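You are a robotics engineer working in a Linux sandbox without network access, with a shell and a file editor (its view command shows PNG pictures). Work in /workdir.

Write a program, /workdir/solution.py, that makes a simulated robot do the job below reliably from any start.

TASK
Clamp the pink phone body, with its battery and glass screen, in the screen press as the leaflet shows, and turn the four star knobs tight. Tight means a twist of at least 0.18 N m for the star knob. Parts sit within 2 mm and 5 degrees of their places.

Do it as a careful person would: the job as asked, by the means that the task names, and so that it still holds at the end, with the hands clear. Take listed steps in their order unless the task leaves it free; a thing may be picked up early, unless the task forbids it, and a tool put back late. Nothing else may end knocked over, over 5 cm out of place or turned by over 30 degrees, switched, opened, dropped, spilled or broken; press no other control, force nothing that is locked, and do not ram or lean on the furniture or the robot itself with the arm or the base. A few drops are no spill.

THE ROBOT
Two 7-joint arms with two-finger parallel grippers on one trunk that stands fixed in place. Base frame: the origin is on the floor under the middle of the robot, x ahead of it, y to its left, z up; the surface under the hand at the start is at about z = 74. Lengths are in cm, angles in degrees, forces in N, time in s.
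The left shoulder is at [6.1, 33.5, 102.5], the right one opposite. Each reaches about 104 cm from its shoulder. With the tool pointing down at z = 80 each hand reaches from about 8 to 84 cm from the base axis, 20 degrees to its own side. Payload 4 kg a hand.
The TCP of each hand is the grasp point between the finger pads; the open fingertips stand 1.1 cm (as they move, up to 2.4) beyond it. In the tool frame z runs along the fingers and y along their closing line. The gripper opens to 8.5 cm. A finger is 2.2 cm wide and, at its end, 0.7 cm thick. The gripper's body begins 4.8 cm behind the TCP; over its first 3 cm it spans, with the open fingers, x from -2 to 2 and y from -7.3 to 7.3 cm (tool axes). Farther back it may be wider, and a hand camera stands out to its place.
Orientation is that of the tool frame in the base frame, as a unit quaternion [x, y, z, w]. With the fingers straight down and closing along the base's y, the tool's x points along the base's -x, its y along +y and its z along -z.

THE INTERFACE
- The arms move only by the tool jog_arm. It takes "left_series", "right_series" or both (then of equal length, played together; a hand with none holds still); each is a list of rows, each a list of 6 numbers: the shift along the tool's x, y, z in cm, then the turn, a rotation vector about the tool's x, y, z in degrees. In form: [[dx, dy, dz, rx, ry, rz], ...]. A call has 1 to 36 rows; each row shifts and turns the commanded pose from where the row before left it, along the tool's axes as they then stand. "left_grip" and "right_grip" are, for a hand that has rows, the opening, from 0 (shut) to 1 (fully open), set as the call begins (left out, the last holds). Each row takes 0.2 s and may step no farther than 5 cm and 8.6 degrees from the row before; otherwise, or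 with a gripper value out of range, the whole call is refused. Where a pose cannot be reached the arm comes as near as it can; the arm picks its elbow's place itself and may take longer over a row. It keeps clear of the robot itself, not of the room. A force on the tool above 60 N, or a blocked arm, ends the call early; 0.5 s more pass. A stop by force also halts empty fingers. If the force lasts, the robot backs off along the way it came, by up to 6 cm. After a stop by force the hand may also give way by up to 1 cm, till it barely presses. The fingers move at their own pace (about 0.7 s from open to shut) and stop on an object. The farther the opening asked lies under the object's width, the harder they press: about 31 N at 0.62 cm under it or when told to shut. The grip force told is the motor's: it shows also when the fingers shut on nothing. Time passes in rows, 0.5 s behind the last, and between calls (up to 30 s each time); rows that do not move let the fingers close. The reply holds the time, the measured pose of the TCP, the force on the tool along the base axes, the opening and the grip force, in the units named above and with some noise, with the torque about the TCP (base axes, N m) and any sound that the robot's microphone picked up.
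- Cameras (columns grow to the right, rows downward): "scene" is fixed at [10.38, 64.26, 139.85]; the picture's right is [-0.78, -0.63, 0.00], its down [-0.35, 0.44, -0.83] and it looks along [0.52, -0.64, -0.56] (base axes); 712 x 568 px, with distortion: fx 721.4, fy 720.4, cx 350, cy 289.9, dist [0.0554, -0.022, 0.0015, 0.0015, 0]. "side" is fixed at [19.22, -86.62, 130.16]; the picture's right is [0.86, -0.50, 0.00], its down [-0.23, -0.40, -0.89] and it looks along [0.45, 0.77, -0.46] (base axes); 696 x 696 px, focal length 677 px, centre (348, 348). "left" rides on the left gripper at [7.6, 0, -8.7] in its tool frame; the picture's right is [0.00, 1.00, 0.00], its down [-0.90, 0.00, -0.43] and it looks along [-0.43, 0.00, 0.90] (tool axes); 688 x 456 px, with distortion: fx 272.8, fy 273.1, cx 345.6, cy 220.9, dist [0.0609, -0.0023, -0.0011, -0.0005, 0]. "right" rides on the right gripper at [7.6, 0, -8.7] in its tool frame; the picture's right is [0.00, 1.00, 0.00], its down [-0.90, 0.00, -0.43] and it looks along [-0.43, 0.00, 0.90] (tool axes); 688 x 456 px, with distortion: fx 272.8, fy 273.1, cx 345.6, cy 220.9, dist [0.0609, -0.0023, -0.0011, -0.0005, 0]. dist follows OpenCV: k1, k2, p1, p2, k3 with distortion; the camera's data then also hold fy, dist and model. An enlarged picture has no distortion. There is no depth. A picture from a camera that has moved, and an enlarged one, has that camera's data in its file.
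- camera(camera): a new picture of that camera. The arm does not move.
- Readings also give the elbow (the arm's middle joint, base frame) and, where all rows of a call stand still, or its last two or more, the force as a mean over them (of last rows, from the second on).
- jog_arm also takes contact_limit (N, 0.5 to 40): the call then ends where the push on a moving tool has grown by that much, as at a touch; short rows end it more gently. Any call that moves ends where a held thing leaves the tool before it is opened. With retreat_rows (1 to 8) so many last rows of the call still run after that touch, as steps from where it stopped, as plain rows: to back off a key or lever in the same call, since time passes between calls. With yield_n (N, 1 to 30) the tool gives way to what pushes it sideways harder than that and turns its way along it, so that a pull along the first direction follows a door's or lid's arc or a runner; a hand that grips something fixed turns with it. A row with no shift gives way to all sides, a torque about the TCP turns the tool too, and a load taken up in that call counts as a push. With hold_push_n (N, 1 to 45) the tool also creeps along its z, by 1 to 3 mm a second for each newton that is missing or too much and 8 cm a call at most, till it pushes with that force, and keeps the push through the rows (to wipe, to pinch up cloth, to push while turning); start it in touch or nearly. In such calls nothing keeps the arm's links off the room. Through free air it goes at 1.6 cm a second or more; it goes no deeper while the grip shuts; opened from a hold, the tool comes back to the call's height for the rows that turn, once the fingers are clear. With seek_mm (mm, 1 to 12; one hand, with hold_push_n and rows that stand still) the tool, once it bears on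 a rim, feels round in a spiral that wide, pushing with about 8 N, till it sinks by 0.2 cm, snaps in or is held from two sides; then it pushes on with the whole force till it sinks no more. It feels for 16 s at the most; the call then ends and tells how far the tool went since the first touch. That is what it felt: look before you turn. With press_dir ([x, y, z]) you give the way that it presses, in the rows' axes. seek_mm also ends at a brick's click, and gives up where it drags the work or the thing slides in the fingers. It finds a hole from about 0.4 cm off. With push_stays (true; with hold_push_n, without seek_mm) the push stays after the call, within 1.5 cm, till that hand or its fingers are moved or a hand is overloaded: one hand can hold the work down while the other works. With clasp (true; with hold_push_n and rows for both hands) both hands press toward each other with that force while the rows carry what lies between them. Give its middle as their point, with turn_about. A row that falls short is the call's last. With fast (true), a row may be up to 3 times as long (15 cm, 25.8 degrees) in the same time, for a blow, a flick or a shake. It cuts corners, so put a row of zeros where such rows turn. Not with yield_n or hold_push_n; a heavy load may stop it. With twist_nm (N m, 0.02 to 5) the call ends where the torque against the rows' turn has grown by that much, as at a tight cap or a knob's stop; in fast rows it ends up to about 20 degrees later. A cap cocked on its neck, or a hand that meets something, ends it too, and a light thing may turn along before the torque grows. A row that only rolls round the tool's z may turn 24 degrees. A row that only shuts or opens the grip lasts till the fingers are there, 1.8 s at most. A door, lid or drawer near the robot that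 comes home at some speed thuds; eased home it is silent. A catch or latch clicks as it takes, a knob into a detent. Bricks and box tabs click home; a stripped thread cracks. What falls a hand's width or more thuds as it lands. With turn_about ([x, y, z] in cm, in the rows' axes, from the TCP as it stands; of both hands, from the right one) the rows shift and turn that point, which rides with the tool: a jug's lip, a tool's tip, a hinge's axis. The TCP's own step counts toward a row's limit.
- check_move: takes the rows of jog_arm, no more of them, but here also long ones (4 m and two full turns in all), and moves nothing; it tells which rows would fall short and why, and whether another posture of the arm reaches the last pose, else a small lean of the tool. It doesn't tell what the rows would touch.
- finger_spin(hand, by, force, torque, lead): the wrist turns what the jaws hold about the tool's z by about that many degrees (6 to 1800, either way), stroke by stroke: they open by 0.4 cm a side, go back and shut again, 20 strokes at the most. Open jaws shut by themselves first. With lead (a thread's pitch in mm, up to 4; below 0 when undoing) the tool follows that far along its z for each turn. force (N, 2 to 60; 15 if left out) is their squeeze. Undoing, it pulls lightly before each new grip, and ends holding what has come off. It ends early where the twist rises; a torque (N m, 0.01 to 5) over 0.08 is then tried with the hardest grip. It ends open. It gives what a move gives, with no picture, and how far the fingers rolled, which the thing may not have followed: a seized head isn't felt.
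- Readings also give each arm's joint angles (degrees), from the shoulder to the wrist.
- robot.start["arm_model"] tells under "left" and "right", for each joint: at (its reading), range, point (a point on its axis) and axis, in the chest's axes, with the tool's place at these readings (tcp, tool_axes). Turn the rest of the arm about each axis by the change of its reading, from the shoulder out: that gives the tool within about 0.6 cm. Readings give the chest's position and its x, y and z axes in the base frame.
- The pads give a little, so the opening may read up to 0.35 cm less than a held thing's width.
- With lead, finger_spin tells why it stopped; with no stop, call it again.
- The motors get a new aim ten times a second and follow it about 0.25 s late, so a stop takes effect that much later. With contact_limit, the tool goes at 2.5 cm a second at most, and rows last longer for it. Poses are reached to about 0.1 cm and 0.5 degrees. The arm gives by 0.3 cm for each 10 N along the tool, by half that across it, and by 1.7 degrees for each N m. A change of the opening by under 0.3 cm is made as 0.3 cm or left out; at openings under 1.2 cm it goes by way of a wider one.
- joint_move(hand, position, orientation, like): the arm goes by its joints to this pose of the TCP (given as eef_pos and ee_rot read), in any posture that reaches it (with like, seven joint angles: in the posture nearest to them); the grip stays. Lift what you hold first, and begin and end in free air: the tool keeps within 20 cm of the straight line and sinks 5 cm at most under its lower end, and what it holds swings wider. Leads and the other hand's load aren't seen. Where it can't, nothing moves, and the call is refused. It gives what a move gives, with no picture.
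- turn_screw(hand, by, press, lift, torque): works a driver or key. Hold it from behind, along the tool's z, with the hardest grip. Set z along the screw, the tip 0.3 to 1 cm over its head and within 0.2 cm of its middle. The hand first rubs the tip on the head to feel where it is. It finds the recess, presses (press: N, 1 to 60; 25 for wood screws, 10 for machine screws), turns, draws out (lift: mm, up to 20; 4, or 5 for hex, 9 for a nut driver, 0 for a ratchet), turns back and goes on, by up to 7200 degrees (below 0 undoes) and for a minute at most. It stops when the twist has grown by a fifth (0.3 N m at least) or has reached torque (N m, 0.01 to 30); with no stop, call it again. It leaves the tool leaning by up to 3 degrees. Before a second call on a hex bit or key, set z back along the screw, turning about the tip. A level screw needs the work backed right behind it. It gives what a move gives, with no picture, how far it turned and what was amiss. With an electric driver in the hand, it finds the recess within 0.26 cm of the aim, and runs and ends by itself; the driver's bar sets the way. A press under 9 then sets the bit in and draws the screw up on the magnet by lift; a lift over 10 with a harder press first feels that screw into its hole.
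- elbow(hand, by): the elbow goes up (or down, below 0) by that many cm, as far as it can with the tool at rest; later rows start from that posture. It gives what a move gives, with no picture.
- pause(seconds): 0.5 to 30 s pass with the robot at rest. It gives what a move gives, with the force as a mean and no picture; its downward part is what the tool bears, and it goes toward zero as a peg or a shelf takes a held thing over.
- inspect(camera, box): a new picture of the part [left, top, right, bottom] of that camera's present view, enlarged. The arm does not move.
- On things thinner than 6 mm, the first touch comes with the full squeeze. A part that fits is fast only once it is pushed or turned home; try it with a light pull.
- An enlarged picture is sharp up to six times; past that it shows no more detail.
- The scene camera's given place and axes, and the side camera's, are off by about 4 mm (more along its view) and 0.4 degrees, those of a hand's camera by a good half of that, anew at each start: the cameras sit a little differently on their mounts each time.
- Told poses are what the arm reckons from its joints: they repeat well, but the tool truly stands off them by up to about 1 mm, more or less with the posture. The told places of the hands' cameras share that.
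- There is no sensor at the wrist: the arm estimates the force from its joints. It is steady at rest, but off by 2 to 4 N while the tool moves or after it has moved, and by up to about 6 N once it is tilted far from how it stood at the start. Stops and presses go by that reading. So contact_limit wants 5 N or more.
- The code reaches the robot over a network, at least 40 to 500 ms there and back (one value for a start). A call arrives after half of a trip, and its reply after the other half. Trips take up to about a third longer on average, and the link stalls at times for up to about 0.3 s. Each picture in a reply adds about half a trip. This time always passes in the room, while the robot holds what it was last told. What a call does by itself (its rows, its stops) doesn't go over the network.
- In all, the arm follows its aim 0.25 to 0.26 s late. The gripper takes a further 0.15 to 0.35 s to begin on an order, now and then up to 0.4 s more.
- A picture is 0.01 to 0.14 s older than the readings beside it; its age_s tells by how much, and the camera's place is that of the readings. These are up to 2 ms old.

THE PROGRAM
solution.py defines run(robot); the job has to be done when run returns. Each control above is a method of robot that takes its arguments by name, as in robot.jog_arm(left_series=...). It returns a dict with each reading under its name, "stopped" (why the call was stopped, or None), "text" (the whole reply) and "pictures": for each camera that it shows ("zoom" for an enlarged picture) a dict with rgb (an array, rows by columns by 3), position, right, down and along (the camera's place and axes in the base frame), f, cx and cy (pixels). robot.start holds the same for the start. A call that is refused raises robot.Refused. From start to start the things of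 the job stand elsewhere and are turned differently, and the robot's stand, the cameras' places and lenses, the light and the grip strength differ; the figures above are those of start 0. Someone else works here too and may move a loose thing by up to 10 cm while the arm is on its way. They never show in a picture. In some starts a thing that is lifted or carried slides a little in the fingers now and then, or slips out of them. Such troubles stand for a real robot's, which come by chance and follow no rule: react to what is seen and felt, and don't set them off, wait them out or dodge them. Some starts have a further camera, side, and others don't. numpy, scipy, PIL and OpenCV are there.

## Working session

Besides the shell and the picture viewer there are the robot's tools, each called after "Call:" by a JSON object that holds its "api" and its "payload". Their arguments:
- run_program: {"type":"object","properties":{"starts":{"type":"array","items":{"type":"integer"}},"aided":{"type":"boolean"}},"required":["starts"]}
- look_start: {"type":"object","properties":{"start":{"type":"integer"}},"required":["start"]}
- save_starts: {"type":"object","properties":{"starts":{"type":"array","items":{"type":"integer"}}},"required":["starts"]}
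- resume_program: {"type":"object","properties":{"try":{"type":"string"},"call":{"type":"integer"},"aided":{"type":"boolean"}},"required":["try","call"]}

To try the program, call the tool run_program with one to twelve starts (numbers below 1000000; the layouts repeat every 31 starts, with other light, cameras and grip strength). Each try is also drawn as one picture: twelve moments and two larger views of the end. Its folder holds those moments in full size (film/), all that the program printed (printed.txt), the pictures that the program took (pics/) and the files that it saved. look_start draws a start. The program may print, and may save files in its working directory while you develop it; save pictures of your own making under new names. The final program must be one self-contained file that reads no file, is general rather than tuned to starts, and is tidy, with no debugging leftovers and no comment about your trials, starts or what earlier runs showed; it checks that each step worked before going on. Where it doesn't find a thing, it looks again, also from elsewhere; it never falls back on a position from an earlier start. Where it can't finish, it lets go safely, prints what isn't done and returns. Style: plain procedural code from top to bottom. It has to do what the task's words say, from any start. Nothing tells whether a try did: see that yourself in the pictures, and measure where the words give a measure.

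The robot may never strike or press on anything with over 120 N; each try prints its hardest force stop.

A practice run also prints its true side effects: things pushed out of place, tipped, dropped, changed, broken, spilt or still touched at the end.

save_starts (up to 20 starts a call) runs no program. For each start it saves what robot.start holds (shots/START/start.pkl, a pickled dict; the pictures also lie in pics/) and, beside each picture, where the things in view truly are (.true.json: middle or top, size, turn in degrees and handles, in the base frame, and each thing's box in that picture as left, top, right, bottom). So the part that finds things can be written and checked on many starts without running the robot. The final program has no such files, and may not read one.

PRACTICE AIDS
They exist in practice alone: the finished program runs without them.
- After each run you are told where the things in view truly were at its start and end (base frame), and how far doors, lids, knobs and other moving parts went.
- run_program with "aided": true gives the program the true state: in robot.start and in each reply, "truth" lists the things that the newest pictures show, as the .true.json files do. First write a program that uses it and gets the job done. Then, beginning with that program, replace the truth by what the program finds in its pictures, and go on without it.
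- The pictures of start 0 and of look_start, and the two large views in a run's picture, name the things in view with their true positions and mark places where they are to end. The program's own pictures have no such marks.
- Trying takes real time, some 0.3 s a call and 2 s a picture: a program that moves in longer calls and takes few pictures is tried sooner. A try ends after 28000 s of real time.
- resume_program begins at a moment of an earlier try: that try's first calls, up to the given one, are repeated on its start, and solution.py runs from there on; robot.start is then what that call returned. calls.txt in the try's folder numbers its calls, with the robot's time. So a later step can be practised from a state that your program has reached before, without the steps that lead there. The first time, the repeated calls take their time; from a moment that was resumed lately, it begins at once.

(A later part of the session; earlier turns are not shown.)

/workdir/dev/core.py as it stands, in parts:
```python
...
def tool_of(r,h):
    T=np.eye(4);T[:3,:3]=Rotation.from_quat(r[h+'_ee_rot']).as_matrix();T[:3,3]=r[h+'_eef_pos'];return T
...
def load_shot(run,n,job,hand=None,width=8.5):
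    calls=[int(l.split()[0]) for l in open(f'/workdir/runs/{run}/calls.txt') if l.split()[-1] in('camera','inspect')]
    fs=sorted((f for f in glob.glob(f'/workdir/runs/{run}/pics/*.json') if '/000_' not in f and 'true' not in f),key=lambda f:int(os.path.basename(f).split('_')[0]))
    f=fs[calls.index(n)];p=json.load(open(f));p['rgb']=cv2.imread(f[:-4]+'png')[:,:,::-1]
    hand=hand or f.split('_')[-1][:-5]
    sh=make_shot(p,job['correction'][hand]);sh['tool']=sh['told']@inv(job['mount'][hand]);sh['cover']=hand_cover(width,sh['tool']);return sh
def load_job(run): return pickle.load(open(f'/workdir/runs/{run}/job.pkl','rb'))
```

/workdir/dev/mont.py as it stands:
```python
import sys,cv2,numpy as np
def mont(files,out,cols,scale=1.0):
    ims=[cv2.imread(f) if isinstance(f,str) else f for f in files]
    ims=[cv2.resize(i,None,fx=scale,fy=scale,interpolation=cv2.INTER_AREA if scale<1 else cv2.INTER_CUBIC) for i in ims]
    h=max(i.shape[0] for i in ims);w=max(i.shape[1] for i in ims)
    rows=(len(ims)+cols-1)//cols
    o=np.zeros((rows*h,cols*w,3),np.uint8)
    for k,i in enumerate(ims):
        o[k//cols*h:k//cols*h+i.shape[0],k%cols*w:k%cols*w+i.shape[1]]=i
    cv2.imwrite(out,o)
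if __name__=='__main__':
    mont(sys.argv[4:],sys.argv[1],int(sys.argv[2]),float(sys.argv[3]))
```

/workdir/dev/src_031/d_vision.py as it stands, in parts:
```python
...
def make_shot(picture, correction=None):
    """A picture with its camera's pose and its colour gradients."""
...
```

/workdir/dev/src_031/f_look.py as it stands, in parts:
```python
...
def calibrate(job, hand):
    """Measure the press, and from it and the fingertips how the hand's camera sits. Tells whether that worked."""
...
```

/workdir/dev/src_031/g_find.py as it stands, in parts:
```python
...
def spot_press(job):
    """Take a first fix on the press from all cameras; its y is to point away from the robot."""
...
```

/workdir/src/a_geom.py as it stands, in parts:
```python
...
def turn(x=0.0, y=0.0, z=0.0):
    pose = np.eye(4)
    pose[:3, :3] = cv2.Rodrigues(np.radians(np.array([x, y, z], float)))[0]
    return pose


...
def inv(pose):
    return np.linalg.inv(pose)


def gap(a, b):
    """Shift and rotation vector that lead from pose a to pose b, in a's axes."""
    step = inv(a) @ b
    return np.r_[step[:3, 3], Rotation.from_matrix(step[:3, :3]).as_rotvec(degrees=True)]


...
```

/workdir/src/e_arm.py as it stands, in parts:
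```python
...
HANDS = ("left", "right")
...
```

```bash
cd /workdir; cat src/a_geom.py src/c_parts.py src/d_vision.py src/y_begin.py src/z_run.py
```

```text
"""Assemble the phone in the screen press and tighten its four star knobs.

The order is the leaflet's: corner guides, phone body, battery, glass screen,
foam pad, pressure plate, cross bars, star knobs. Each part is found by fitting
its edges to the hand cameras' pictures, measured again in the fingers, lowered
by touch and looked at in its seat. One that has slipped or been moved is looked
for and fetched anew.

Lengths are in cm and angles in degrees. A pose is a 4 x 4 matrix. A part's
own frame has its origin in the middle of its foot, with z upward.
"""
from functools import lru_cache
from itertools import product

import cv2
import numpy as np
from scipy.optimize import least_squares
from scipy.spatial.transform import Rotation


class GiveUp(Exception):
    """The job cannot be carried on."""


class Awkward(Exception):
    """The part cannot be put in its place with the grip that it is held in."""


class Slipped(Exception):
    """The hand has lost the part that it held."""


# ---------------------------------------------------------------- poses

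def shift(x=0.0, y=0.0, z=0.0):
    pose = np.eye(4)
    pose[:3, 3] = x, y, z
    return pose


def turn(x=0.0, y=0.0, z=0.0):
    pose = np.eye(4)
    pose[:3, :3] = cv2.Rodrigues(np.radians(np.array([x, y, z], float)))[0]
    return pose


def nudge(six):
    return shift(*six[:3]) @ turn(*six[3:6])


def inv(pose):
    return np.linalg.inv(pose)


def gap(a, b):
    """Shift and rotation vector that lead from pose a to pose b, in a's axes."""
    step = inv(a) @ b
    return np.r_[step[:3, 3], Rotation.from_matrix(step[:3, :3]).as_rotvec(degrees=True)]


def apply(pose, points):
    return np.asarray(points, float) @ pose[:3, :3].T + pose[:3, 3]


def norm(v):
    return np.linalg.norm(v, axis=-1)


def unit(v):
    return v / np.maximum(norm(v), 1e-9)[..., None]


def wrap(angle, period=360.0):
    return (angle + period / 2) % period - period / 2


def bearing(v):
    return float(np.degrees(np.arctan2(v[1], v[0])))


def yaw_of(pose):
    return bearing(pose[:, 0])


def tilt_of(pose):
    return float(np.degrees(np.arccos(np.clip(pose[2, 2], -1, 1))))


def apart(a, b):
    return float(norm(a[:2, 3] - b[:2, 3]))


def turned(pose, angles):
    return [pose @ turn(z=angle) for angle in angles]


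def level(pose, z):
    return shift(pose[0, 3], pose[1, 3], z) @ turn(z=yaw_of(pose))


# ---------------------------------------------------------------- the parts

PLATE_TOP, MAT_TOP, PIN_TOP, GUIDE_TOP, STUD_TOP = 1.4, 1.6, 2.3, 3.8, 5.9
BENCH, BENCH_FRONT, RACK_TOP, LEAFLET_SLOPE = 74.0, 24.0, 1.0, 62.0
CORNERS = ((1, 1), (-1, 1), (-1, -1), (1, -1))
STUDS = [(3.6 * sx, 4.8 * sy) for sx, sy in CORNERS]
GUIDE_AT = (5.95, 2.65)
GUIDE_HOLES = ((-0.7, 0.8), (0.8, -0.7))

MAT = solid([(oblong(6.1, 2.8), PLATE_TOP), (oblong(6.1, 2.8), MAT_TOP)], RED)
SHAPES = {
    "press": join(
        solid([(oblong(9.4, 6.1), 0.2), (oblong(9.5, 6.2), 0.3), (oblong(9.5, 6.2), 1.3),
               (oblong(9.4, 6.1), PLATE_TOP)], ANY),
        MAT,
        *[solid([(circle(0.3, x, y, 12), PLATE_TOP), (circle(0.3, x, y, 12), STUD_TOP - 0.2),
                 (circle(0.2, x, y, 12), STUD_TOP)], ANY) for x, y in STUDS]),
    "guide": join(
        solid([(ell(0.015), 0.015), (ell(0.015), 2.385)], ORANGE, spacing=0.15),
        *[patch(circle(0.26, x, y), 2.4, DARK) for x, y in GUIDE_HOLES],
        *[underside(circle(0.26, x, y), DARK) for x, y in GUIDE_HOLES]),
    "body": join(
        solid([(oblong(6.1, 2.8, 0.6), 0), (oblong(6.2, 2.9, 0.7), 0.1),
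               (oblong(6.2, 2.9, 0.7), 0.7)], PINK),
        patch(oblong(1.5, 2.4, 0, 4.2), 0.7, GREEN), patch(oblong(0.45, 2.2, 0, -5.4), 0.7, GREEN)),
    "battery": join(
        solid([(oblong(3.5, 2.0, 0.1), 0.02), (oblong(3.5, 2.0, 0.1), 0.38)], DARK),
        patch(oblong(3.42, 0.49, 0, 0, 1.44), 0.4, LIGHT),
        patch(oblong(1.55, 0.43, 0, -1.55, -1.18), 0.4, LIGHT)),
    "glass": join(
        solid([(oblong(6.2, 2.9, 0.7), 0), (oblong(6.2, 2.9, 0.7), 0.25)], DARK),
        *[patch(oblong(0.08, 1.08, 0, x), 0.3, LIGHT) for x in (-5.55, 5.55)]),
    "foam": solid([(oblong(6.15, 2.85, 0.7), 0), (oblong(6.15, 2.85, 0.7), 0.6)], GREEN),
    "plate": solid([(oblong(6.2, 2.9, 0.7), 0.03), (oblong(6.2, 2.9, 0.7), 0.97)], ANY, creased=True),
    "bar": join(
        solid([(oblong(6.0, 0.9, 0.2), 0), (oblong(6.0, 0.9, 0.2), 1.0)], ANY, creased=True),
        *[patch(circle(0.38, x), 1.0, DARK) for x in (-4.8, 4.8)],
        *[underside(circle(0.38, x), DARK) for x in (-4.8, 4.8)]),
    "knob": join(
        solid([(circle(1.345, count=48, lobe=0.11), 0.9), (circle(1.345, count=48, lobe=0.11), 1.75),
               (circle(1.22, count=48, lobe=0.1), 2.0)], DARK),
        patch(circle(1.22, count=48, lobe=0.1), 2.0, ANY),
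        solid([(circle(0.71), 0), (circle(0.71), 0.9)], ANY),
        underside(circle(0.71), ORANGE), underside(circle(0.33), DARK)),
}

# A skin is the outside of a part that has one tone; of the press, it is the rubber mat.
TONES = {"press": 42, "guide": 60, "body": 6, "battery": "dark", "glass": "dark", "foam": 175,
         "plate": -117, "bar": "grey", "knob": "dark"}
SKINS = {kind: subset(shape, (shape["face1"] != shape["face2"]).any(1)) for kind, shape in SHAPES.items()}
SKINS["press"] = MAT
# Over the dark inside of the phone, the battery and the glass can be lighter than their ground.
HUELESS = {kind: dict(shape, hue=shape["hue"] * shape["marked"][:, None]) for kind, shape in SHAPES.items()}
OVER_PRESS = dict(SHAPES, battery=HUELESS["battery"], glass=HUELESS["glass"])
BRASS, CELL = 78, 0.25

LEAFLET = moved(join(patch(oblong(21.0, 14.85, 0, 0, 14.85), 0, LIGHT, 1.0),
                     patch(oblong(5.3, 3.45, 0, 12.7, 4.6), 0, DARK, 0.5),
                     patch(oblong(1.5, 1.6, 0, 12.7, 4.6), 0, BLUE, 0.5)), turn(x=LEAFLET_SLOPE))
# The open fingers as the hand's camera sees them, with their rounded corner left off.
PADS = join(*[solid([(oblong(0.975, 0.39, 0, -0.125, y), z) for z in (-2.6, 1.15)], DARK, spacing=0.1)
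              for y in (-4.675, 4.675)])
PADS = subset(PADS, (PADS["point"][:, 2] > -2.2)
              & ((abs(PADS["point"][:, 1]) < 4.6) | (PADS["point"][:, 2] > 0.4)))

# size: the box round it; period: the turn after which it looks the same; width: between the jaws;
# side: the heights between which the jaws can bear; tips: the fingertips' height over its foot;
# entry: the height in the press at which it meets its seat; play: the room that it has there;
# pushes: the forces with which it is seated, one after the other as far as needed.
KINDS = {
    "guide": dict(name="corner guide", size=(2.6, 2.6, 2.4), period=360, width=2.6, side=(0.0, 2.4),
                  tips=0.9, entry=PIN_TOP, play=0.07, pushes=(12, 22, 34)),
    "body": dict(name="phone body", size=(12.4, 5.8, 0.7), period=360, width=5.8, side=(0.1, 0.7),
                 tips=0.05, entry=GUIDE_TOP, play=0.06, pushes=(6, 10)),
    "battery": dict(name="battery", size=(7.0, 4.0, 0.4), period=360, width=4.0, side=(0.0, 0.4),
                    tips=0.12, entry=MAT_TOP + 0.7, play=0.1, pushes=()),
    "glass": dict(name="glass screen", size=(12.4, 5.8, 0.3), period=180, width=5.8, side=(0.0, 0.3),
                  tips=0.0, entry=GUIDE_TOP, play=0.06, pushes=(5,)),
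    "foam": dict(name="foam pad", size=(12.3, 5.7, 0.6), period=180, width=5.7, side=(0.0, 0.6),
                 tips=0.12, entry=GUIDE_TOP, play=0.1, pushes=()),
    "plate": dict(name="pressure plate", size=(12.4, 5.8, 1.0), period=180, width=5.8, side=(0.0, 1.0),
                  tips=0.22, entry=GUIDE_TOP, play=0.06, pushes=(6, 10)),
    "bar": dict(name="cross bar", size=(12.0, 1.8, 1.0), period=180, width=1.8, side=(0.0, 1.0),
                tips=0.22, entry=STUD_TOP, play=0.12, pushes=(7, 14)),
    "knob": dict(name="star knob", size=(2.8, 2.8, 2.0), period=60, width=2.8, side=(0.9, 1.75),
                 tips=0.55, entry=STUD_TOP, play=0.1, pushes=()),
}

HOVER, LET_GO, KNOB_OPEN, REGRIP = 1.5, 0.8, 3.6, 28.0
FEELING = np.array([(0, 0), (0, 0), (1, 0), (-1, 0), (0, 1), (0, -1), *CORNERS,
                    (2.5, 0), (-2.5, 0), (0, 2.5), (0, -2.5)])

SEATS = {
    "guide": [shift(sx * GUIDE_AT[0], sy * GUIDE_AT[1], PLATE_TOP) @ turn(z=90 * k)
              for k, (sx, sy) in enumerate(CORNERS)],
    "body": [shift(z=MAT_TOP)],
    "battery": [shift(-1.2, 0, MAT_TOP + 0.3)],
    "glass": [shift(z=MAT_TOP + 0.7)],
    "foam": [shift(z=MAT_TOP + 1.0)],
    "plate": [shift(z=MAT_TOP + 1.6)],
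    "bar": [shift(x, 0, MAT_TOP + 2.6) @ turn(z=90) for x in (-3.6, 3.6)],
    "knob": [shift(*STUDS[k], MAT_TOP + 3.6) for k in (1, 3, 0, 2)],
}


# ---------------------------------------------------------------- pictures

def make_shot(picture, correction=None):
    """A picture with its camera's pose and its colour gradients."""
    told = np.eye(4)
    axes = np.array([picture["right"], picture["down"], picture["along"]], float).T
    told[:3, :3] = Rotation.from_matrix(axes).as_matrix()
    told[:3, 3] = picture["position"]
    rgb = cv2.GaussianBlur(np.asarray(picture["rgb"], np.float32), (0, 0), 1.0)
    rgb *= 130.0 / max(float(np.percentile(rgb[::4, ::4].max(2), 70)), 40.0)
    dist = picture.get("dist")
    return {"told": told, "pose": told if correction is None else told @ correction, "rgb": rgb,
            "gx": cv2.Sobel(rgb, cv2.CV_32F, 1, 0) / 8, "gy": cv2.Sobel(rgb, cv2.CV_32F, 0, 1) / 8,
            "f": np.array([picture["f"], picture.get("fy") or picture["f"]], float),
            "centre": np.array([picture["cx"], picture["cy"]], float) - 0.5,
            "dist": None if dist is None else np.array(dist, float),
            "size": np.array(rgb.shape[1::-1]), "cover": np.zeros((0, 3, 3))}


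def project(shot, points):
    """Pixels and depths of points; what lies behind the camera falls outside the picture."""
    local = apply(inv(shot["pose"]), points)
    depth = local[..., 2]
    xy = local[..., :2] / np.maximum(depth, 0.05)[..., None]
    if shot["dist"] is not None:
        k1, k2, p1, p2, k3 = shot["dist"]
        x, y = np.clip(xy[..., 0], -2, 2), np.clip(xy[..., 1], -2, 2)
        r = np.minimum(x * x + y * y, 3.0)
        xy = xy * (1 + k1 * r + k2 * r * r + k3 * r ** 3)[..., None] + np.stack(
            [2 * p1 * x * y + p2 * (r + 2 * x * x), p1 * (r + 2 * y * y) + 2 * p2 * x * y], -1)
    return xy * shot["f"] + shot["centre"], depth


def sample(image, pixels):
    pixels = np.asarray(pixels, np.float32)
    return cv2.remap(image, pixels[..., 0], pixels[..., 1], cv2.INTER_LINEAR)


def in_view(shot, points, margin=4):
    pixels, depth = project(shot, points)
    return (depth > 1) & (pixels > margin).all(-1) & (pixels < shot["size"] - 1 - margin).all(-1)


def hidden(eye, points, triangles):
    """Which points lie behind any of the triangles, seen from the eye."""
    a, b, c = (triangles[:, k] - eye for k in range(3))
    normal = np.cross(b - a, c - a)
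    offset = (normal * a).sum(1)
    front = offset < -1e-9
    a, b, c, normal, offset = a[front], b[front], c[front], normal[front], offset[front]
    rays = points - eye
    rays = rays - 0.15 * unit(rays)
    behind = rays @ normal.T < offset
    for p, q in ((a, b), (b, c), (c, a)):
        behind &= rays @ np.cross(p, q).T <= 0
    return behind.any(1)


def visible(shot, shape, pose, cover=None):
    """The edge points of a shape that the shot should show."""
    eye = apply(inv(pose), shot["pose"][:3, 3])
    toward = unit(eye - shape["point"])
    s1, s2 = (toward * shape["face1"]).sum(1), (toward * shape["face2"]).sum(1)
    keep = (s1 * s2 < 0) | (shape["marked"] & (s1 > 0.1) & (s2 > 0.1))
    shortened = shape["length"] * np.where(s1 == s2, np.interp(s1, (0.2, 0.5), (0.02, 1)), 1)
    seen = subset(dict(shape, length=shortened), keep & in_view(shot, apply(pose, shape["point"])))
    others = shot["cover"] if cover is None else np.concatenate([shot["cover"], cover])
    triangles = np.concatenate([shape["triangle"], apply(inv(pose), others)])
    return subset(seen, ~hidden(eye, seen["point"] + 0.05 * seen["outward"], triangles))


def outline_in(shot, seen, pose):
    """Pixels, outward normals and pixels per cm of the edge points."""
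    pixels, depth = project(shot, apply(pose, seen["point"]))
    along = unit(project(shot, apply(pose, seen["point"] + 0.01 * seen["tangent"]))[0] - pixels)
    out = project(shot, apply(pose, seen["point"] + 0.01 * seen["outward"]))[0] - pixels
    normals = np.c_[along[:, 1], -along[:, 0]]
    normals *= np.where((normals * out).sum(1) < 0, -1.0, 1.0)[:, None]
    return pixels, normals, shot["f"][0] / np.maximum(depth, 1.0)


def edge_strength(shot, pixels, normals, hues):
    """How much each of the pixels (points by trials) looks like that point's edge."""
    gx, gy = sample(shot["gx"], pixels), sample(shot["gy"], pixels)
    nx, ny = (normals[:, k, None, None].astype(np.float32) for k in (0, 1))
    across = -(gx * nx + gy * ny)
    size = norm(across)
    match = (across * hues[:, None].astype(np.float32)).sum(2)
    size = np.where(hues.any(1)[:, None], np.clip(2.5 * match, 0.12 * size, size), size)
    return np.maximum(size - norm(gx * ny - gy * nx), 0)


def find_edges(shot, seen, pose, reach):
    """For each edge point, the likeliest edge within reach of it in the picture."""
    pixels, normals, scale = outline_in(shot, seen, pose)
    span = max(reach * float(np.median(scale)), 2.0)
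    steps = np.arange(-np.ceil(span) - 1, np.ceil(span) + 1.1)
    strength = edge_strength(shot, pixels[:, None] + steps[:, None] * normals[:, None], normals,
                             seen["hue"])
    before, middle, after = strength[:, :-2], strength[:, 1:-1], strength[:, 2:]
    peaks = (middle >= before) & (middle > after) & (middle > 1.5)
    best = (peaks * np.sqrt(middle) * np.exp(-(steps[1:-1] / span) ** 2)).argmax(1)
    at = np.arange(len(best)), best
    bend = np.minimum(before[at] - 2 * middle[at] + after[at], -1e-6)
    offset = steps[best + 1] + np.clip(0.5 * (before[at] - after[at]) / bend, -0.5, 0.5)
    return {"shot": shot, "point": seen["point"], "normal": normals, "scale": scale,
            "found": pixels + offset[:, None] * normals, "length": seen["length"],
            "group": np.where((seen["face1"] == seen["face2"]).all(1), 2, abs(seen["tangent"][:, 0]) > 0.7),
            "trust": peaks[at] * np.minimum(middle[at] / 3.0, 1.0)}


def misfit(match, pose):
    """Distances in cm, across the line of sight, from the edge points to their edges."""
    pixels = project(match["shot"], apply(pose, match["point"]))[0]
    return ((pixels - match["found"]) * match["normal"]).sum(1) / match["scale"]


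def agreement(match, pose, reach):
    reach = np.maximum(reach, 1.5 / match["scale"])
    return match["trust"] * np.maximum(1 - (misfit(match, pose) / reach) ** 2, 0) ** 2


def refine(shots, shape, pose, freedom, reach=0.25, cover=None, anchor=None):
    """Fit a shape's edges to the shots. freedom: how far each of the six ways may stray.

    Gives the pose, the visible edges' length and the share of them that was found. "weakest" is the lowest
    such share among the short edges, the long edges and the markings; "ends" leaves the long edges out.
    """
    anchor = pose if anchor is None else anchor
    stiffness = np.diag(1 / np.maximum(np.array(freedom, float), 1e-4) ** 2)
    matches = []
    for stage, span in enumerate(np.geomspace(reach, 0.06, 5)):
        if stage in (0, 2):
            views = [(shot, visible(shot, shape, pose, cover)) for shot in shots]
        matches = [find_edges(shot, seen, pose, span) for shot, seen in views if len(seen["point"]) > 3]
        if not matches:
            return {"pose": pose, "share": 0.0, "ends": 0.0, "weakest": 0.0, "length": 0.0, "matches": []}
        for _ in range(3):
            weight = np.concatenate([agreement(m, pose, 1.2 * span) * m["length"] for m in matches])
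            errors = np.array([np.concatenate([misfit(m, pose @ nudge(step)) for m in matches])
                               for step in np.vstack([np.zeros(6), 0.01 * np.eye(6)])])
            slopes = (errors[1:] - errors[0]) / 0.01
            weighted = slopes * weight / 0.02 ** 2
            pose = pose @ nudge(np.linalg.solve(weighted @ slopes.T + stiffness,
                                                stiffness @ gap(pose, anchor) - weighted @ errors[0]))
    length = sum(np.bincount(m["group"], m["length"], 3) for m in matches)
    found = sum(np.bincount(m["group"], agreement(m, pose, 0.09) * m["length"], 3) for m in matches)
    return {"pose": pose, "matches": matches, "length": length.sum(), "share": found.sum() / length.sum(),
            "weakest": ((found + 0.5) / (length + 0.5)).min(), "ends": found[::2].sum() / (length[::2].sum() + 0.5)}


def quality(fit):
    return fit["share"] + fit["weakest"] / 2


def slide(shot, shape, pose, offsets, cover=None):
    """The best of the given shifts (base axes) of a pose, and how well it matches."""
    seen = visible(shot, shape, pose, cover)
    if len(seen["point"]) < 8:
        return 0.0, pose
    run_length = np.cumsum(seen["length"])
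    seen = subset(seen, np.searchsorted(run_length, np.linspace(0, run_length[-1], 72)[1:-1]))
    normals = outline_in(shot, seen, pose)[1]
    pixels = project(shot, apply(pose, seen["point"])[:, None] + offsets)[0]
    strength = edge_strength(shot, pixels, normals, seen["hue"])
    scores = (strength / (strength + 4.0)).mean(0)
    return float(scores.max()), shift(*offsets[scores.argmax()]) @ pose


def coarser(shot, point, step):
    """The shot with its edges widened to suit a search in steps of that size."""
    blur = 0.6 * step * shot["f"][0] / norm(point - shot["pose"][:3, 3])
    if blur < 1:
        return shot
    gain = float(np.hypot(blur, 1.4) / 1.4)
    return dict(shot, **{k: cv2.GaussianBlur(shot[k], (0, 0), blur) * gain for k in ("gx", "gy")})


def grid(reach, step):
    line = np.arange(-round(reach / step), round(reach / step) + 1) * step
    return np.array([[x, y, 0.0] for x in line for y in line])


def search(shot, shape, poses, reach, freedom, cover=None, step=0.15):
    """Fit a shape that stands about as one of the poses, and within reach of it on the level."""
    rough, offsets = coarser(shot, poses[0][:3, 3], step), grid(reach, step)
    trials = sorted((slide(rough, shape, pose, offsets, cover) for pose in poses), key=lambda trial: -trial[0])
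    fits = [refine([shot], shape, start, freedom, wide * step, cover) for _, start in trials[:2] for wide in (1.6, 0.7)]
    return max(fits, key=lambda fit: fit["share"])


def likeness(rgb, tone):
    """From 0 to 1, how well colours agree with a tone: a hue angle, "dark" or "grey"."""
    red, green, blue = np.moveaxis(np.log(np.maximum(rgb, 0) + 12), -1, 0)
    u, v = red - green, (red + green - 2 * blue) / np.sqrt(3)
    strength = np.hypot(u, v)
    if tone == "dark":
        return np.interp(strength, (0.35, 0.55), (1, 0)) * np.interp(rgb.max(-1), (70, 110), (1, 0.3))
    if tone == "grey":
        return np.interp(strength, (0.3, 0.45), (1, 0)) * np.interp(rgb.max(-1), (45, 70), (0, 1))
    return (np.interp(strength, (0.15, 0.35), (0, 1))
            * np.interp(abs(wrap(np.degrees(np.arctan2(v, u)) - tone)), (15, 27), (1, 0)))


def tone_share(shot, kind, pose, cover=None):
    """How much of the band just inside a part's outline has the part's colour."""
    seen = visible(shot, SKINS[kind], pose, cover)
    if len(seen["point"]) < 8:
        return 0.0
    pixels, normals, scale = outline_in(shot, seen, pose)
    inside = pixels - 0.25 * scale[:, None] * normals
    return float(likeness(sample(shot["rgb"], inside[None]), TONES[kind]).mean())


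def top_view(shot, centre, reach):
    """The square round a point as seen from straight above: colours, and edges by their doubled angle."""
    line = np.arange(-reach, reach, CELL)
    points = np.dstack(np.meshgrid(line, line, [0.0])) + centre
    pixels = project(shot, points)[0]
    free = np.ones(shot["rgb"].shape[:2], np.uint8)
    corners, depths = project(shot, shot["cover"])
    for triangle in corners[(depths > 1).all(1)]:
        cv2.fillConvexPoly(free, triangle.round().astype(np.int32), 0)
    valid = cv2.erode(in_view(shot, points) * sample(free, pixels), np.ones((3, 3)))
    rgb = cv2.GaussianBlur(sample(shot["rgb"], pixels), (0, 0), 0.6)
    gx, gy = cv2.Sobel(rgb, cv2.CV_32F, 1, 0) / 8, cv2.Sobel(rgb, cv2.CV_32F, 0, 1) / 8
    weight = valid / ((gx * gx + gy * gy).sum(2) + 16)
    return {"point": points, "valid": valid, "rgb": rgb,
            "cos": (gx * gx - gy * gy).sum(2) * weight, "sin": 2 * (gx * gy).sum(2) * weight}


def stamp(image, points, weights):
    """At each cell, the weighted sum of the image over the points set down round it."""
    half = int(abs(points[:, :2]).max() / CELL) + 3
    kernel = np.zeros((2 * half + 1, 2 * half + 1), np.float32)
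    x, y = (points[:, :2] / CELL + half).round().astype(int).T
    np.add.at(kernel, (y, x), weights)
    return cv2.filter2D(image.astype(np.float32), -1, cv2.GaussianBlur(kernel, (3, 3), 0.6),
                        borderType=cv2.BORDER_CONSTANT)


def proposals(shot, kind, centre, reach):
    """Likely poses of an upright part whose foot is as high as the centre, the best first."""
    skin = SKINS[kind]
    top = skin["point"][:, 2].max()
    rim = subset(skin, skin["point"][:, 2] > top - 0.01)
    view = top_view(shot, centre + (0, 0, top), reach)
    colour = likeness(view["rgb"], TONES[kind]) * view["valid"]
    lengthwise = (abs(rim["tangent"][:, 0]) > 0.7).astype(int)
    weights = rim["length"] / np.bincount(lengthwise, rim["length"])[lengthwise] / 2
    yaws = {"guide": range(0, 360, 15), "knob": range(0, 60, 20)}.get(kind, range(0, 180, 4))
    scores = []
    for yaw in yaws:
        stencil = moved(rim, turn(z=yaw))
        tx, ty = stencil["tangent"][:, :2].T
        outline = (stamp(view["cos"], stencil["point"], weights * (ty * ty - tx * tx))
                   + stamp(view["sin"], stencil["point"], weights * -2 * tx * ty))
        band = np.concatenate([stencil["point"][:, :2] + inset * np.c_[-ty, tx] for inset in (0.25, 0.5)])
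        scores.append(outline * stamp(colour, band, np.tile(weights / 2, 2)))
    best, found = np.max(scores, 0), []
    while best.max() > 0.18 and len(found) < 8:
        at = np.unravel_index(best.argmax(), best.shape)
        pose = shift(*view["point"][at][:2], centre[2]) @ turn(z=yaws[np.argmax([s[at] for s in scores])])
        found.append((float(best.max()), pose))
        best[(abs(apply(inv(pose), view["point"])) < abs(rim["point"]).max(0) + 1).all(2)] = 0
    return found


# ---------------------------------------------------------------- the job

def begin(robot):
    """The record of all that is known about the robot and the bench."""
    job = {"robot": robot, "now": robot.start, "load": None, "caution": 1.0,
           "aim": {}, "doubt": dict.fromkeys(HANDS, 1.0), "shoulder": {}, "lens": {}, "mount": {}, "correction": {},
           "press": {}, "leaflet": None, "racks": {}, "views": [], "glimpses": [],
           "loose": [], "placed": [], "misses": [], "turned": {}}
    chest = shift(*robot.start["chest position"])
    chest[:3, :3] = np.array(robot.start["chest axes"], float).T
    for hand in HANDS:
        shot = make_shot(call(job, "camera", camera=hand)["pictures"][hand])
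        job["aim"][hand] = tool(job, hand)
        job["shoulder"][hand] = apply(chest, [6.0, 33.0 if hand == "left" else -33.0, 0])
        job["lens"][hand] = {key: shot[key] for key in ("f", "centre", "dist", "size")}
        job["mount"][hand] = inv(tool(job, hand)) @ shot["told"]
        job["correction"][hand] = np.eye(4)
    return job


def clear_hands(job):
    """Put down what is still held, and take both hands away."""
    try:
        if job["load"]:
            put_aside(job)
    except GiveUp:
        hand = job["load"]["hand"]
        job["load"] = None
        move(job, hand, shift(z=-12) @ job["aim"][hand], step=0.4, contact_limit=6)
        let_go(job, hand)
    except Slipped:
        job["load"] = None
    for hand in HANDS:
        park(job, hand)


def run(robot):
    job = begin(robot)
    try:
        find_press(job)
        find_leaflet(job)
        survey(job, KINDS)
        for kind in KINDS:
            while free_seats(job, kind):
                fit_part(job, kind)
        tighten(job)
        print("Done: the phone is clamped and the four star knobs are tight.")
    except (GiveUp, ValueError, robot.Refused) as reason:
        left = [KINDS[kind]["name"] for kind in KINDS if free_seats(job, kind)]
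        print("Not finished: %s. Still to do: %s." % (reason, ", ".join(left + ["tightening the star knobs"])))
    mark(job, "job.pkl")
    clear_hands(job)
    note("END")
```

```bash
cd /workdir; ls shots | tr '\n' ' '; ls runs/029_start31 | grep -v dbg | head -30; cat runs/031_start25/pics/014_zoom.json; python dev/mont.py view/a.png 4 0.5 runs/031_start25/pics/0{14,15,20,21,26,27,34,35,40,41,46,47}_zoom.png
```

```text
0 1 10 11 12 13 14 15 16 17 18 19 2 20 21 3 4 5 6 7 8 9 calls.txt
film
film.png
job.pkl
job_0063.pkl
job_0089.pkl
job_0114.pkl
job_0140.pkl
job_0167.pkl
job_0193.pkl
job_0220.pkl
job_0236.pkl
job_0261.pkl
job_0289.pkl
job_0305.pkl
job_0328.pkl
job_0368.pkl
job_0395.pkl
job_0411.pkl
job_0436.pkl
job_0462.pkl
job_0492.pkl
job_0516.pkl
job_0542.pkl
job_0558.pkl
job_0584.pkl
job_0611.pkl
job_0627.pkl
job_0652.pkl
job_0674.pkl
{"position": [51.32, -9.6, 103.8], "right": [-0.4211, 0.9071, 0.0011], "down": [0.8186, 0.3796, 0.4311], "along": [0.3905, 0.1824, -0.9023], "f": 594.2, "cx": 335.5, "cy": 323.9, "age_s": 0.087}
```

View /workdir/view/a.png

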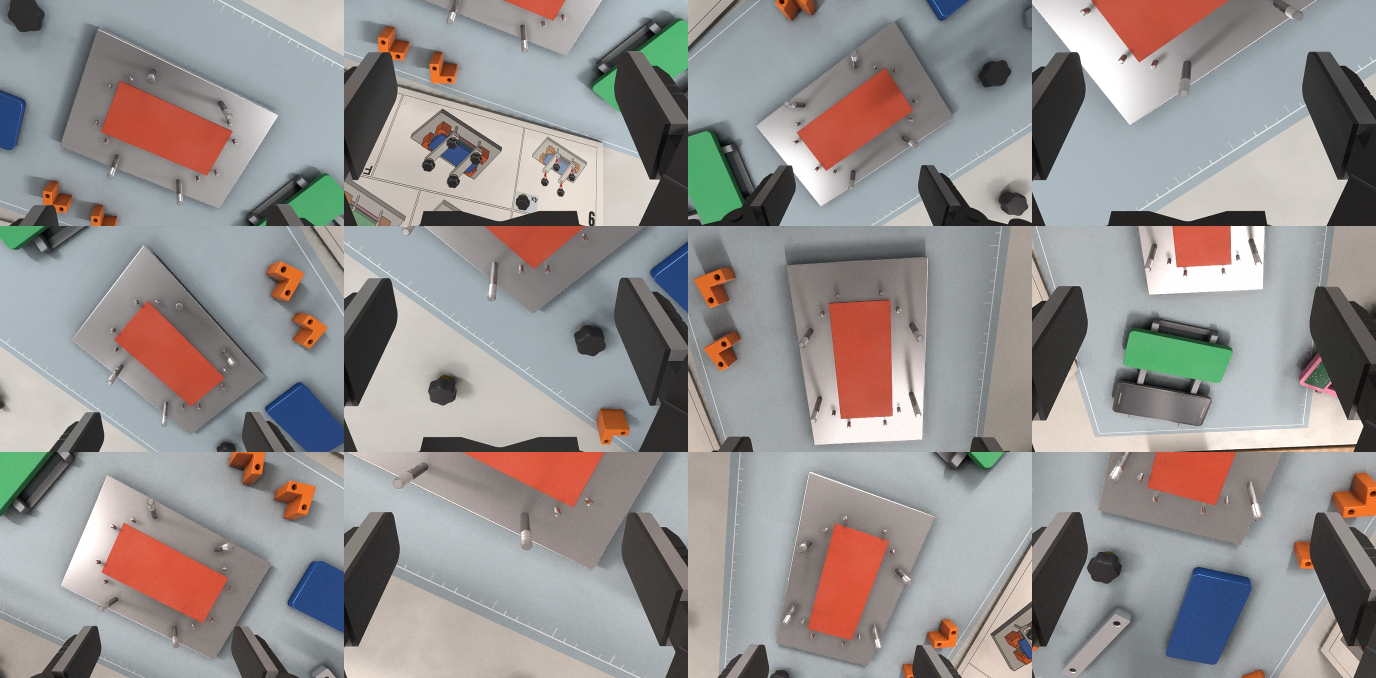

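Call:
{"api": "save_starts", "payload": {"starts": [25]}}

```text
shots/25: start.pkl, pics/000_scene.true.json, pics/000_right.true.json, pics/000_left.true.json, pics/000_side.true.json
```

```bash
cd /workdir; cat > dev/c13.py <<'E'
from core import *
import core
run='031_start25'
st=pickle.load(open('shots/25/start.pkl','rb'))
j=load_job('029_start31')
for h in HANDS:
    j['mount'][h]=inv(tool_of(st,h))@make_shot(st['pictures'][h])['told'];j['correction'][h]=np.eye(4)
calls=[l.split() for l in open(f'runs/{run}/calls.txt')]
ps=[int(c[0]) for c in calls if c[-1]=='pause']
core.take_turn=core.travel=lambda *a,**k:None
core.view_pose=lambda *a:1
for rnd,n0 in enumerate((3,41,76)):
    j['correction']['scene']=np.eye(4);j['mount']['scene']=np.eye(4)
    q=[load_shot(run,n0+1,j,'left'),load_shot(run,n0+2,j,'right')]
    core.call=lambda *a,**k:{'pictures':{'scene':st['pictures']['scene']}}
    core.look=lambda *a:q.pop(0)
    core.tool=lambda *a:q[0]['tool']
    p=spot_press(j);print('spot',gap(turn(z=-90),p))
    j['press']=dict.fromkeys(HANDS,p);j['views']=[]
    for k,h in enumerate(HANDS):
        q=[load_shot(run,n+i,j,h) for n in ps[6*rnd+3*k:6*rnd+3*k+3] for i in(1,2,3)]
        print(core.calibrate(j,h))
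    print(gap(*j['press'].values()))
E
python dev/c13.py; grep -h calibrated runs/027*/log.txt runs/029*/log.txt | cut -c1-150
```

```text
spot [ 5.346 60.53  73.901 -0.102  0.239  0.493]
   calibrated left [ 0.407  0.108 -0.124  0.016 -0.171  0.206] [ 5.033 60.529 73.894 -0.319 -0.231  0.163] [0.785 0.933 0.844 0.962 0.817 0.963]
True
   calibrated right [ 0.21  -0.015  0.175  0.453  0.162  0.037] [ 4.952 60.648 74.151 -0.07   0.143 -0.264] [0.794 0.925 0.834 0.957 0.776 0.957]
True
[-0.079  0.118  0.258  0.248  0.375 -0.426]
spot [ 5.361 61.028 73.965 -0.265  0.026  0.102]
   calibrated left [ 0.459  0.11  -0.129  0.029 -0.35   0.304] [ 5.022 60.514 73.906 -0.228 -0.067  0.025] [0.775 0.961 0.839 0.961 0.782 0.96 ]
True
   calibrated right [ 0.184 -0.048  0.19   0.287  0.286  0.025] [ 4.985 60.625 74.173 -0.048  0.029 -0.212] [0.752 0.953 0.811 0.96  0.789 0.896]
True
[-0.037  0.11   0.268  0.18   0.096 -0.236]
spot [ 5.361 61.028 73.965 -0.265  0.026  0.102]
   calibrated left [ 0.446  0.111 -0.126  0.009 -0.313  0.242] [ 5.029 60.541 73.924 -0.211 -0.091  0.077] [0.784 0.873 0.844 0.959 0.826 0.962]
True
   calibrated right [ 0.167 -0.045  0.179  0.315  0.317 -0.028] [ 4.966 60.637 74.171  0.055 -0.009 -0.179] [0.785 0.883 0.824 0.96  0.747 0.926]
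True
[-0.062  0.095  0.247  0.266  0.083 -0.256]
[21 29s] calibrated left [ 0.16 -0.   -0.27  0.04 -0.21  0.07] [-10.02  65.48  73.94  -0.19   0.03   0.03] [0.74 0.69 0.84 0.72 0.77 0.73]
[37 56s] calibrated right [ 0.2  -0.09 -0.22  0.01 -0.24  0.03] [-9.98 65.51 73.94 -0.27 -0.21  0.1 ] [0.73 0.73 0.84 0.72 0.77 0.69]
[53 82s] calibrated left [ 0.15 -0.07 -0.28 -0.12 -0.12 -0.34] [-10.01  65.46  73.95  -0.28   0.05   0.41] [0.77 0.71 0.85 0.75 0.8  0.64]
[69 110s] calibrated right [ 0.28 -0.07 -0.23  0.04 -0.51  0.16] [-9.97 65.5  73.93 -0.24 -0.07 -0.04] [0.78 0.82 0.87 0.79 0.81 0.84]
[21 23s] calibrated left [ 0.16  0.23 -0.08 -0.15 -0.12  0.04] [ 0.02 65.42 73.93 -0.3   0.   -0.03] [0.74 0.79 0.86 0.79 0.81 0.81]
[37 45s] calibrated right [ 0.01  0.04  0.03 -0.01  0.04  0.04] [-0.01 65.55 73.98 -0.29 -0.16  0.1 ] [0.74 0.72 0.84 0.72 0.77 0.68]
[53 67s] calibrated left [ 0.18  0.23 -0.09 -0.14 -0.14  0.03] [ 0.01 65.4  73.94 -0.34  0.   -0.05] [0.81 0.72 0.85 0.7  0.8  0.68]
[69 89s] calibrated right [ 0.04  0.07  0.03 -0.02 -0.01  0.03] [-0.01 65.52 73.99 -0.17 -0.13  0.1 ] [0.78 0.92 0.84 0.86 0.79 0.92]
[21 21s] calibrated left [ 0.1  -0.2   0.36 -0.36  0.3   0.07] [-9.92 60.47 73.96 -0.26 -0.17 -0.04] [0.76 0.69 0.84 0.72 0.77 0.71]
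[37 42s] calibrated right [ 0.01 -0.06 -0.19 -0.03 -0.1   0.09] [-10.    60.44  73.97  -0.37  -0.13  -0.02] [0.76 0.74 0.83 0.72 0.8  0.73]
[53 61s] calibrated left [ 0.13 -0.17  0.36 -0.3   0.2   0.12] [-9.94 60.47 73.96 -0.22 -0.03 -0.15] [0.78 0.72 0.84 0.72 0.8  0.72]
[69 82s] calibrated right [ 0.   -0.   -0.18  0.15 -0.1   0.06] [-9.99 60.45 73.92 -0.22 -0.06 -0.02] [0.8  0.66 0.84 0.93 0.8  0.84]
[22 32s] calibrated left [ 0.08  0.2   0.   -0.08 -0.1   0.04] [-14.99  60.58  73.94  -0.05  -0.02  -0.03] [0.82 0.72 0.87 0.71 0.84 0.68]
[38 56s] calibrated right [ 0.05  0.09 -0.2   0.01 -0.37  0.02] [-14.94  60.56  73.99  -0.18   0.03  -0.23] [0.73 0.92 0.85 0.92 0.81 0.89]
[54 79s] calibrated left [ 0.04  0.19  0.01 -0.13  0.02  0.02] [-14.99  60.59  73.94  -0.11  -0.07   0.03] [0.84 0.66 0.87 0.71 0.82 0.72]
[70 102s] calibrated right [ 0.04  0.1  -0.19 -0.   -0.33 -0.06] [-14.94  60.56  74.    -0.18  -0.01  -0.16] [0.81 0.92 0.85 0.92 0.84 0.86]
[21 23s] calibrated left [ 0.31  0.03  0.18 -0.13 -0.25 -0.  ] [-9.86 60.47 73.91 -0.23 -0.13 -0.05] [0.74 0.69 0.87 0.72 0.81 0.69]
[37 45s] calibrated right [ 0.22 -0.1  -0.04 -0.12 -0.15 -0.01] [-9.94 60.49 73.93 -0.33 -0.24 -0.04] [0.73 0.73 0.84 0.73 0.79 0.69]
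[53 66s] calibrated left [ 0.32  0.02  0.16 -0.13 -0.33  0.02] [-9.87 60.45 73.93 -0.25 -0.04 -0.12] [0.81 0.7  0.87 0.72 0.78 0.68]
[69 88s] calibrated right [ 0.22 -0.03 -0.03  0.09 -0.22 -0.03] [-9.96 60.46 73.91 -0.29 -0.05 -0.05] [0.78 0.87 0.84 0.92 0.79 0.91]
[21 26s] calibrated left [ 0.53 -0.02 -0.47  0.11 -0.11  0.14] [-0.06 60.54 73.95 -0.21 -0.07  0.1 ] [0.73 0.69 0.84 0.72 0.82 0.72]
[37 50s] calibrated right [ 0.05 -0.02 -0.41 -0.09  0.02  0.16] [ 0.03 60.52 73.98 -0.23 -0.1   0.08] [0.71 0.69 0.81 0.73 0.78 0.72]
[53 74s] calibrated left [ 0.57 -0.01 -0.47  0.08 -0.22  0.2 ] [-0.08 60.53 73.95 -0.18  0.11 -0.02] [0.77 0.71 0.84 0.72 0.78 0.72]
[69 98s] calibrated right [ 0.05  0.01 -0.39  0.01  0.01  0.09] [ 0.02 60.49 73.98 -0.12 -0.17  0.14] [0.8  0.93 0.81 0.92 0.75 0.92]
[21 25s] calibrated left [ 0.2  -0.16 -0.22  0.05 -0.19 -0.01] [ 0.05 60.47 73.98 -0.31 -0.02 -0.17] [0.75 0.77 0.83 0.81 0.8  0.75]
[37 48s] calibrated right [ 0.27 -0.03 -0.58 -0.05 -0.06  0.02] [ 0.03 60.49 73.97 -0.32 -0.12  0.09] [0.76 0.77 0.85 0.83 0.81 0.82]
[53 71s] calibrated left [ 0.19 -0.17 -0.2   0.01 -0.18 -0.07] [ 0.04 60.46 73.97 -0.29  0.03 -0.14] [0.78 0.72 0.83 0.72 0.82 0.72]
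[69 94s] calibrated right [ 0.31 -0.05 -0.56 -0.09 -0.14  0.07] [ 0.03 60.47 73.96 -0.3  -0.11  0.02] [0.8  0.84 0.82 0.74 0.8  0.73]
[21 23s] calibrated left [ 0.18  0.08  0.33 -0.   -0.43 -0.12] [-9.96 60.51 73.93 -0.14  0.02 -0.11] [0.75 0.69 0.87 0.75 0.8  0.74]
[37 46s] calibrated right [ 0.02  0.08  0.23  0.22 -0.03 -0.21] [-9.93 60.57 73.99 -0.22 -0.13  0.  ] [0.69 0.73 0.82 0.72 0.76 0.73]
[53 67s] calibrated left [ 0.13  0.06  0.32 -0.14 -0.34 -0.16] [-9.98 60.48 73.94 -0.26  0.05 -0.08] [0.82 0.72 0.88 0.72 0.82 0.71]
[69 90s] calibrated right [ 0.07  0.11  0.25  0.28 -0.15 -0.13] [-9.94 60.56 73.97 -0.2  -0.1  -0.1 ] [0.8  0.68 0.83 0.72 0.78 0.85]
[21 23s] calibrated left [ 0.27 -0.17 -0.09  0.18 -0.31  0.05] [ 5.01 65.53 73.95 -0.24  0.16 -0.01] [0.71 0.7  0.83 0.68 0.77 0.71]
[37 45s] calibrated right [ 0.06 -0.06  0.2   0.28  0.16  0.04] [ 4.89 65.44 73.96 -0.21  0.03 -0.03] [0.8  0.73 0.85 0.94 0.78 0.92]
[53 67s] calibrated left [ 0.23 -0.18 -0.06  0.11 -0.2  -0.03] [ 5.   65.5  73.95 -0.27  0.1   0.02] [0.75 0.72 0.83 0.68 0.78 0.69]
[69 89s] calibrated right [ 0.09 -0.06  0.22  0.26  0.14  0.03] [ 4.9  65.45 73.94 -0.12  0.05 -0.01] [0.78 0.86 0.86 0.92 0.82 0.85]
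[21 25s] calibrated left [ 0.35 -0.19 -0.08 -0.14  0.2  -0.71] [ 5.03 65.53 73.92 -0.43 -0.16  0.56] [0.69 0.69 0.81 0.74 0.8  0.65]
[37 50s] calibrated right [-0.11 -0.04  0.02  0.25 -0.22 -0.1 ] [ 4.98 65.61 74.01 -0.05 -0.12 -0.05] [0.73 0.69 0.84 0.68 0.77 0.72]
[53 74s] calibrated left [ 0.42 -0.09 -0.08 -0.02 -0.04 -0.07] [ 5.01 65.49 73.91 -0.23 -0.01 -0.09] [0.76 0.72 0.8  0.71 0.79 0.72]
[69 98s] calibrated right [-0.12 -0.03  0.05  0.31 -0.19 -0.08] [ 4.98 65.58 74.    0.05 -0.23 -0.  ] [0.79 0.54 0.85 0.7  0.76 0.72]
[23 35s] calibrated left [ 0.28 -0.38 -0.21 -0.01 -0.1   0.01] [ 5.05 60.52 73.98 -0.18 -0.08 -0.  ] [0.73 0.65 0.84 0.64 0.77 0.71]
[39 55s] calibrated right [ 0.07 -0.06  0.43  0.12 -0.01  0.01] [ 5.04 60.5  73.94 -0.32 -0.11 -0.01] [0.82 0.81 0.83 0.84 0.78 0.9 ]
[55 75s] calibrated left [ 0.22 -0.5  -0.18 -0.19  0.08 -0.71] [ 5.05 60.51 73.94 -0.22  0.01  0.68] [0.75 0.65 0.84 0.75 0.81 0.7 ]
[71 95s] calibrated right [ 0.03 -0.12  0.44  0.01  0.14 -0.46] [ 5.04 60.51 73.94 -0.23 -0.18  0.47] [0.77 0.73 0.86 0.56 0.77 0.55]
[21 24s] calibrated left [ 0.39 -0.1  -0.18  0.03 -0.06  0.09] [-10.04  60.55  73.96  -0.15  -0.01  -0.07] [0.74 0.73 0.84 0.82 0.77 0.76]
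[37 47s] calibrated right [-0.05  0.12 -0.04 -0.03  0.02 -0.09] [-9.96 60.53 73.98 -0.21 -0.12 -0.07] [0.8  0.83 0.87 0.74 0.82 0.67]
[53 69s] calibrated left [ 0.36 -0.13 -0.16 -0.05  0.04 -0.03] [-10.05  60.52  73.95  -0.23  -0.01   0.02] [0.77 0.69 0.84 0.72 0.81 0.68]
[69 92s] calibrated right [-0.01  0.13 -0.04  0.01 -0.1  -0.11] [-9.96 60.53 73.97 -0.24 -0.05 -0.07] [0.82 0.85 0.86 0.86 0.8  0.75]
[21 22s] calibrated left [ 0.39  0.16  0.13 -0.22 -0.14 -0.04] [ 0.   60.39 73.87 -0.46  0.05 -0.06] [0.7  0.96 0.85 0.96 0.82 0.96]
[37 45s] calibrated right [ 0.07 -0.06  0.33  0.07 -0.13  0.02] [-0.07 60.49 73.91 -0.26  0.07 -0.04] [0.82 0.9  0.84 0.95 0.81 0.93]
[21 22s] calibrated left [ 0.17  0.06  0.13 -0.26 -0.23 -0.13] [ 4.98 65.45 73.93 -0.21  0.08 -0.07] [0.71 0.95 0.85 0.96 0.81 0.96]
[37 44s] calibrated right [ 0.01 -0.03 -0.17  0.05 -0.03 -0.13] [ 4.91 65.46 73.96 -0.21  0.02  0.  ] [0.76 0.96 0.85 0.96 0.77 0.95]
[21 22s] calibrated left [ 0.21  0.23  0.12  0.19 -0.02  0.16] [-4.91 65.52 73.99 -0.14 -0.06 -0.11] [0.77 0.91 0.85 0.96 0.81 0.96]
[37 44s] calibrated right [ 0.08 -0.17 -0.27 -0.23  0.09 -0.22] [-4.97 65.52 73.9  -0.27 -0.25 -0.11] [0.74 0.92 0.81 0.96 0.74 0.91]
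[21 22s] calibrated left [ 0.17 -0.17  0.07  0.25 -0.22  0.13] [-10.04  60.58  73.96  -0.1    0.04   0.04] [0.77 0.88 0.84 0.94 0.8  0.92]
[37 44s] calibrated right [-0.01 -0.25 -0.36  0.03 -0.2  -0.22] [-9.98 60.48 73.94 -0.31 -0.1  -0.06] [0.7  0.85 0.85 0.96 0.77 0.87]
[22 30s] calibrated left [ 0.23  0.05  0.09  0.02 -0.27  0.08] [ 5.   60.54 73.92 -0.07  0.03 -0.06] [0.68 0.93 0.84 0.96 0.81 0.93]
[38 52s] calibrated right [-0.02 -0.18  0.18 -0.06  0.03  0.06] [ 4.9  60.49 73.87 -0.26  0.03 -0.  ] [0.82 0.91 0.86 0.96 0.81 0.86]
[21 23s] calibrated left [-0.04 -0.06 -0.31 -0.11 -0.31 -0.1 ] [ 4.97 70.5  73.93 -0.33  0.03 -0.02] [0.76 0.91 0.78 0.96 0.72 0.95]
[37 46s] calibrated right [ 0.12 -0.02 -0.17 -0.09 -0.17  0.01] [ 4.98 70.49 73.95 -0.16 -0.15  0.01] [0.75 0.95 0.82 0.96 0.74 0.81]
[21 21s] calibrated left [ 0.11  0.3   0.02  0.09 -0.1   0.01] [-5.1  65.46 73.87 -0.38  0.06 -0.02] [0.71 0.93 0.81 0.97 0.77 0.96]
[37 42s] calibrated right [-0.1  -0.01 -0.02  0.05  0.23 -0.2 ] [-5.02 65.49 73.94 -0.36 -0.32  0.02] [0.72 0.93 0.83 0.96 0.79 0.96]
[21 29s] calibrated left [ 0.17 -0.07  0.32 -0.01 -0.07 -0.04] [-10.08  60.58  73.98  -0.07  -0.02  -0.01] [0.78 0.89 0.85 0.96 0.8  0.96]
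[37 57s] calibrated right [ 0.03  0.23 -0.43  0.29  0.07  0.31] [-10.02  60.49  73.93  -0.26  -0.01   0.1 ] [0.69 0.97 0.84 0.96 0.76 0.95]
[21 21s] calibrated left [ 0.26 -0.06  0.29  0.08  0.19 -0.01] [ 5.06 60.52 73.95 -0.23 -0.02 -0.09] [0.68 0.91 0.8  0.96 0.8  0.96]
[37 43s] calibrated right [-0.06 -0.08 -0.41  0.24 -0.15  0.06] [ 5.07 60.54 73.99 -0.21 -0.06 -0.1 ] [0.82 0.9  0.86 0.95 0.83 0.93]
[21 21s] calibrated left [-0.06 -0.01 -0.22 -0.14  0.1   0.15] [-5.02 65.5  73.9  -0.14  0.04  0.03] [0.73 0.85 0.86 0.95 0.81 0.96]
[37 41s] calibrated right [-0.07 -0.13  0.17  0.07  0.03  0.01] [-5.07 65.49 73.98 -0.24  0.07 -0.09] [0.72 0.95 0.88 0.96 0.81 0.94]
[21 22s] calibrated left [ 0.06  0.16  0.05  0.09 -0.33 -0.22] [-0.03 60.49 73.89 -0.19  0.1   0.01] [0.71 0.9  0.84 0.96 0.81 0.96]
[37 43s] calibrated right [-0.12  0.01  0.09  0.17  0.2   0.08] [ 0.   60.48 73.94 -0.3  -0.07 -0.07] [0.71 0.92 0.84 0.96 0.79 0.94]
[21 23s] calibrated left [ 0.36 -0.01 -0.28 -0.02 -0.1  -0.11] [ 4.99 65.52 73.94 -0.22  0.19 -0.09] [0.72 0.95 0.85 0.96 0.78 0.92]
[37 47s] calibrated right [-0.06  0.13 -0.11  0.17  0.05 -0.06] [ 5.06 65.48 73.84 -0.3  -0.06 -0.11] [0.82 0.96 0.85 0.95 0.81 0.96]
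```

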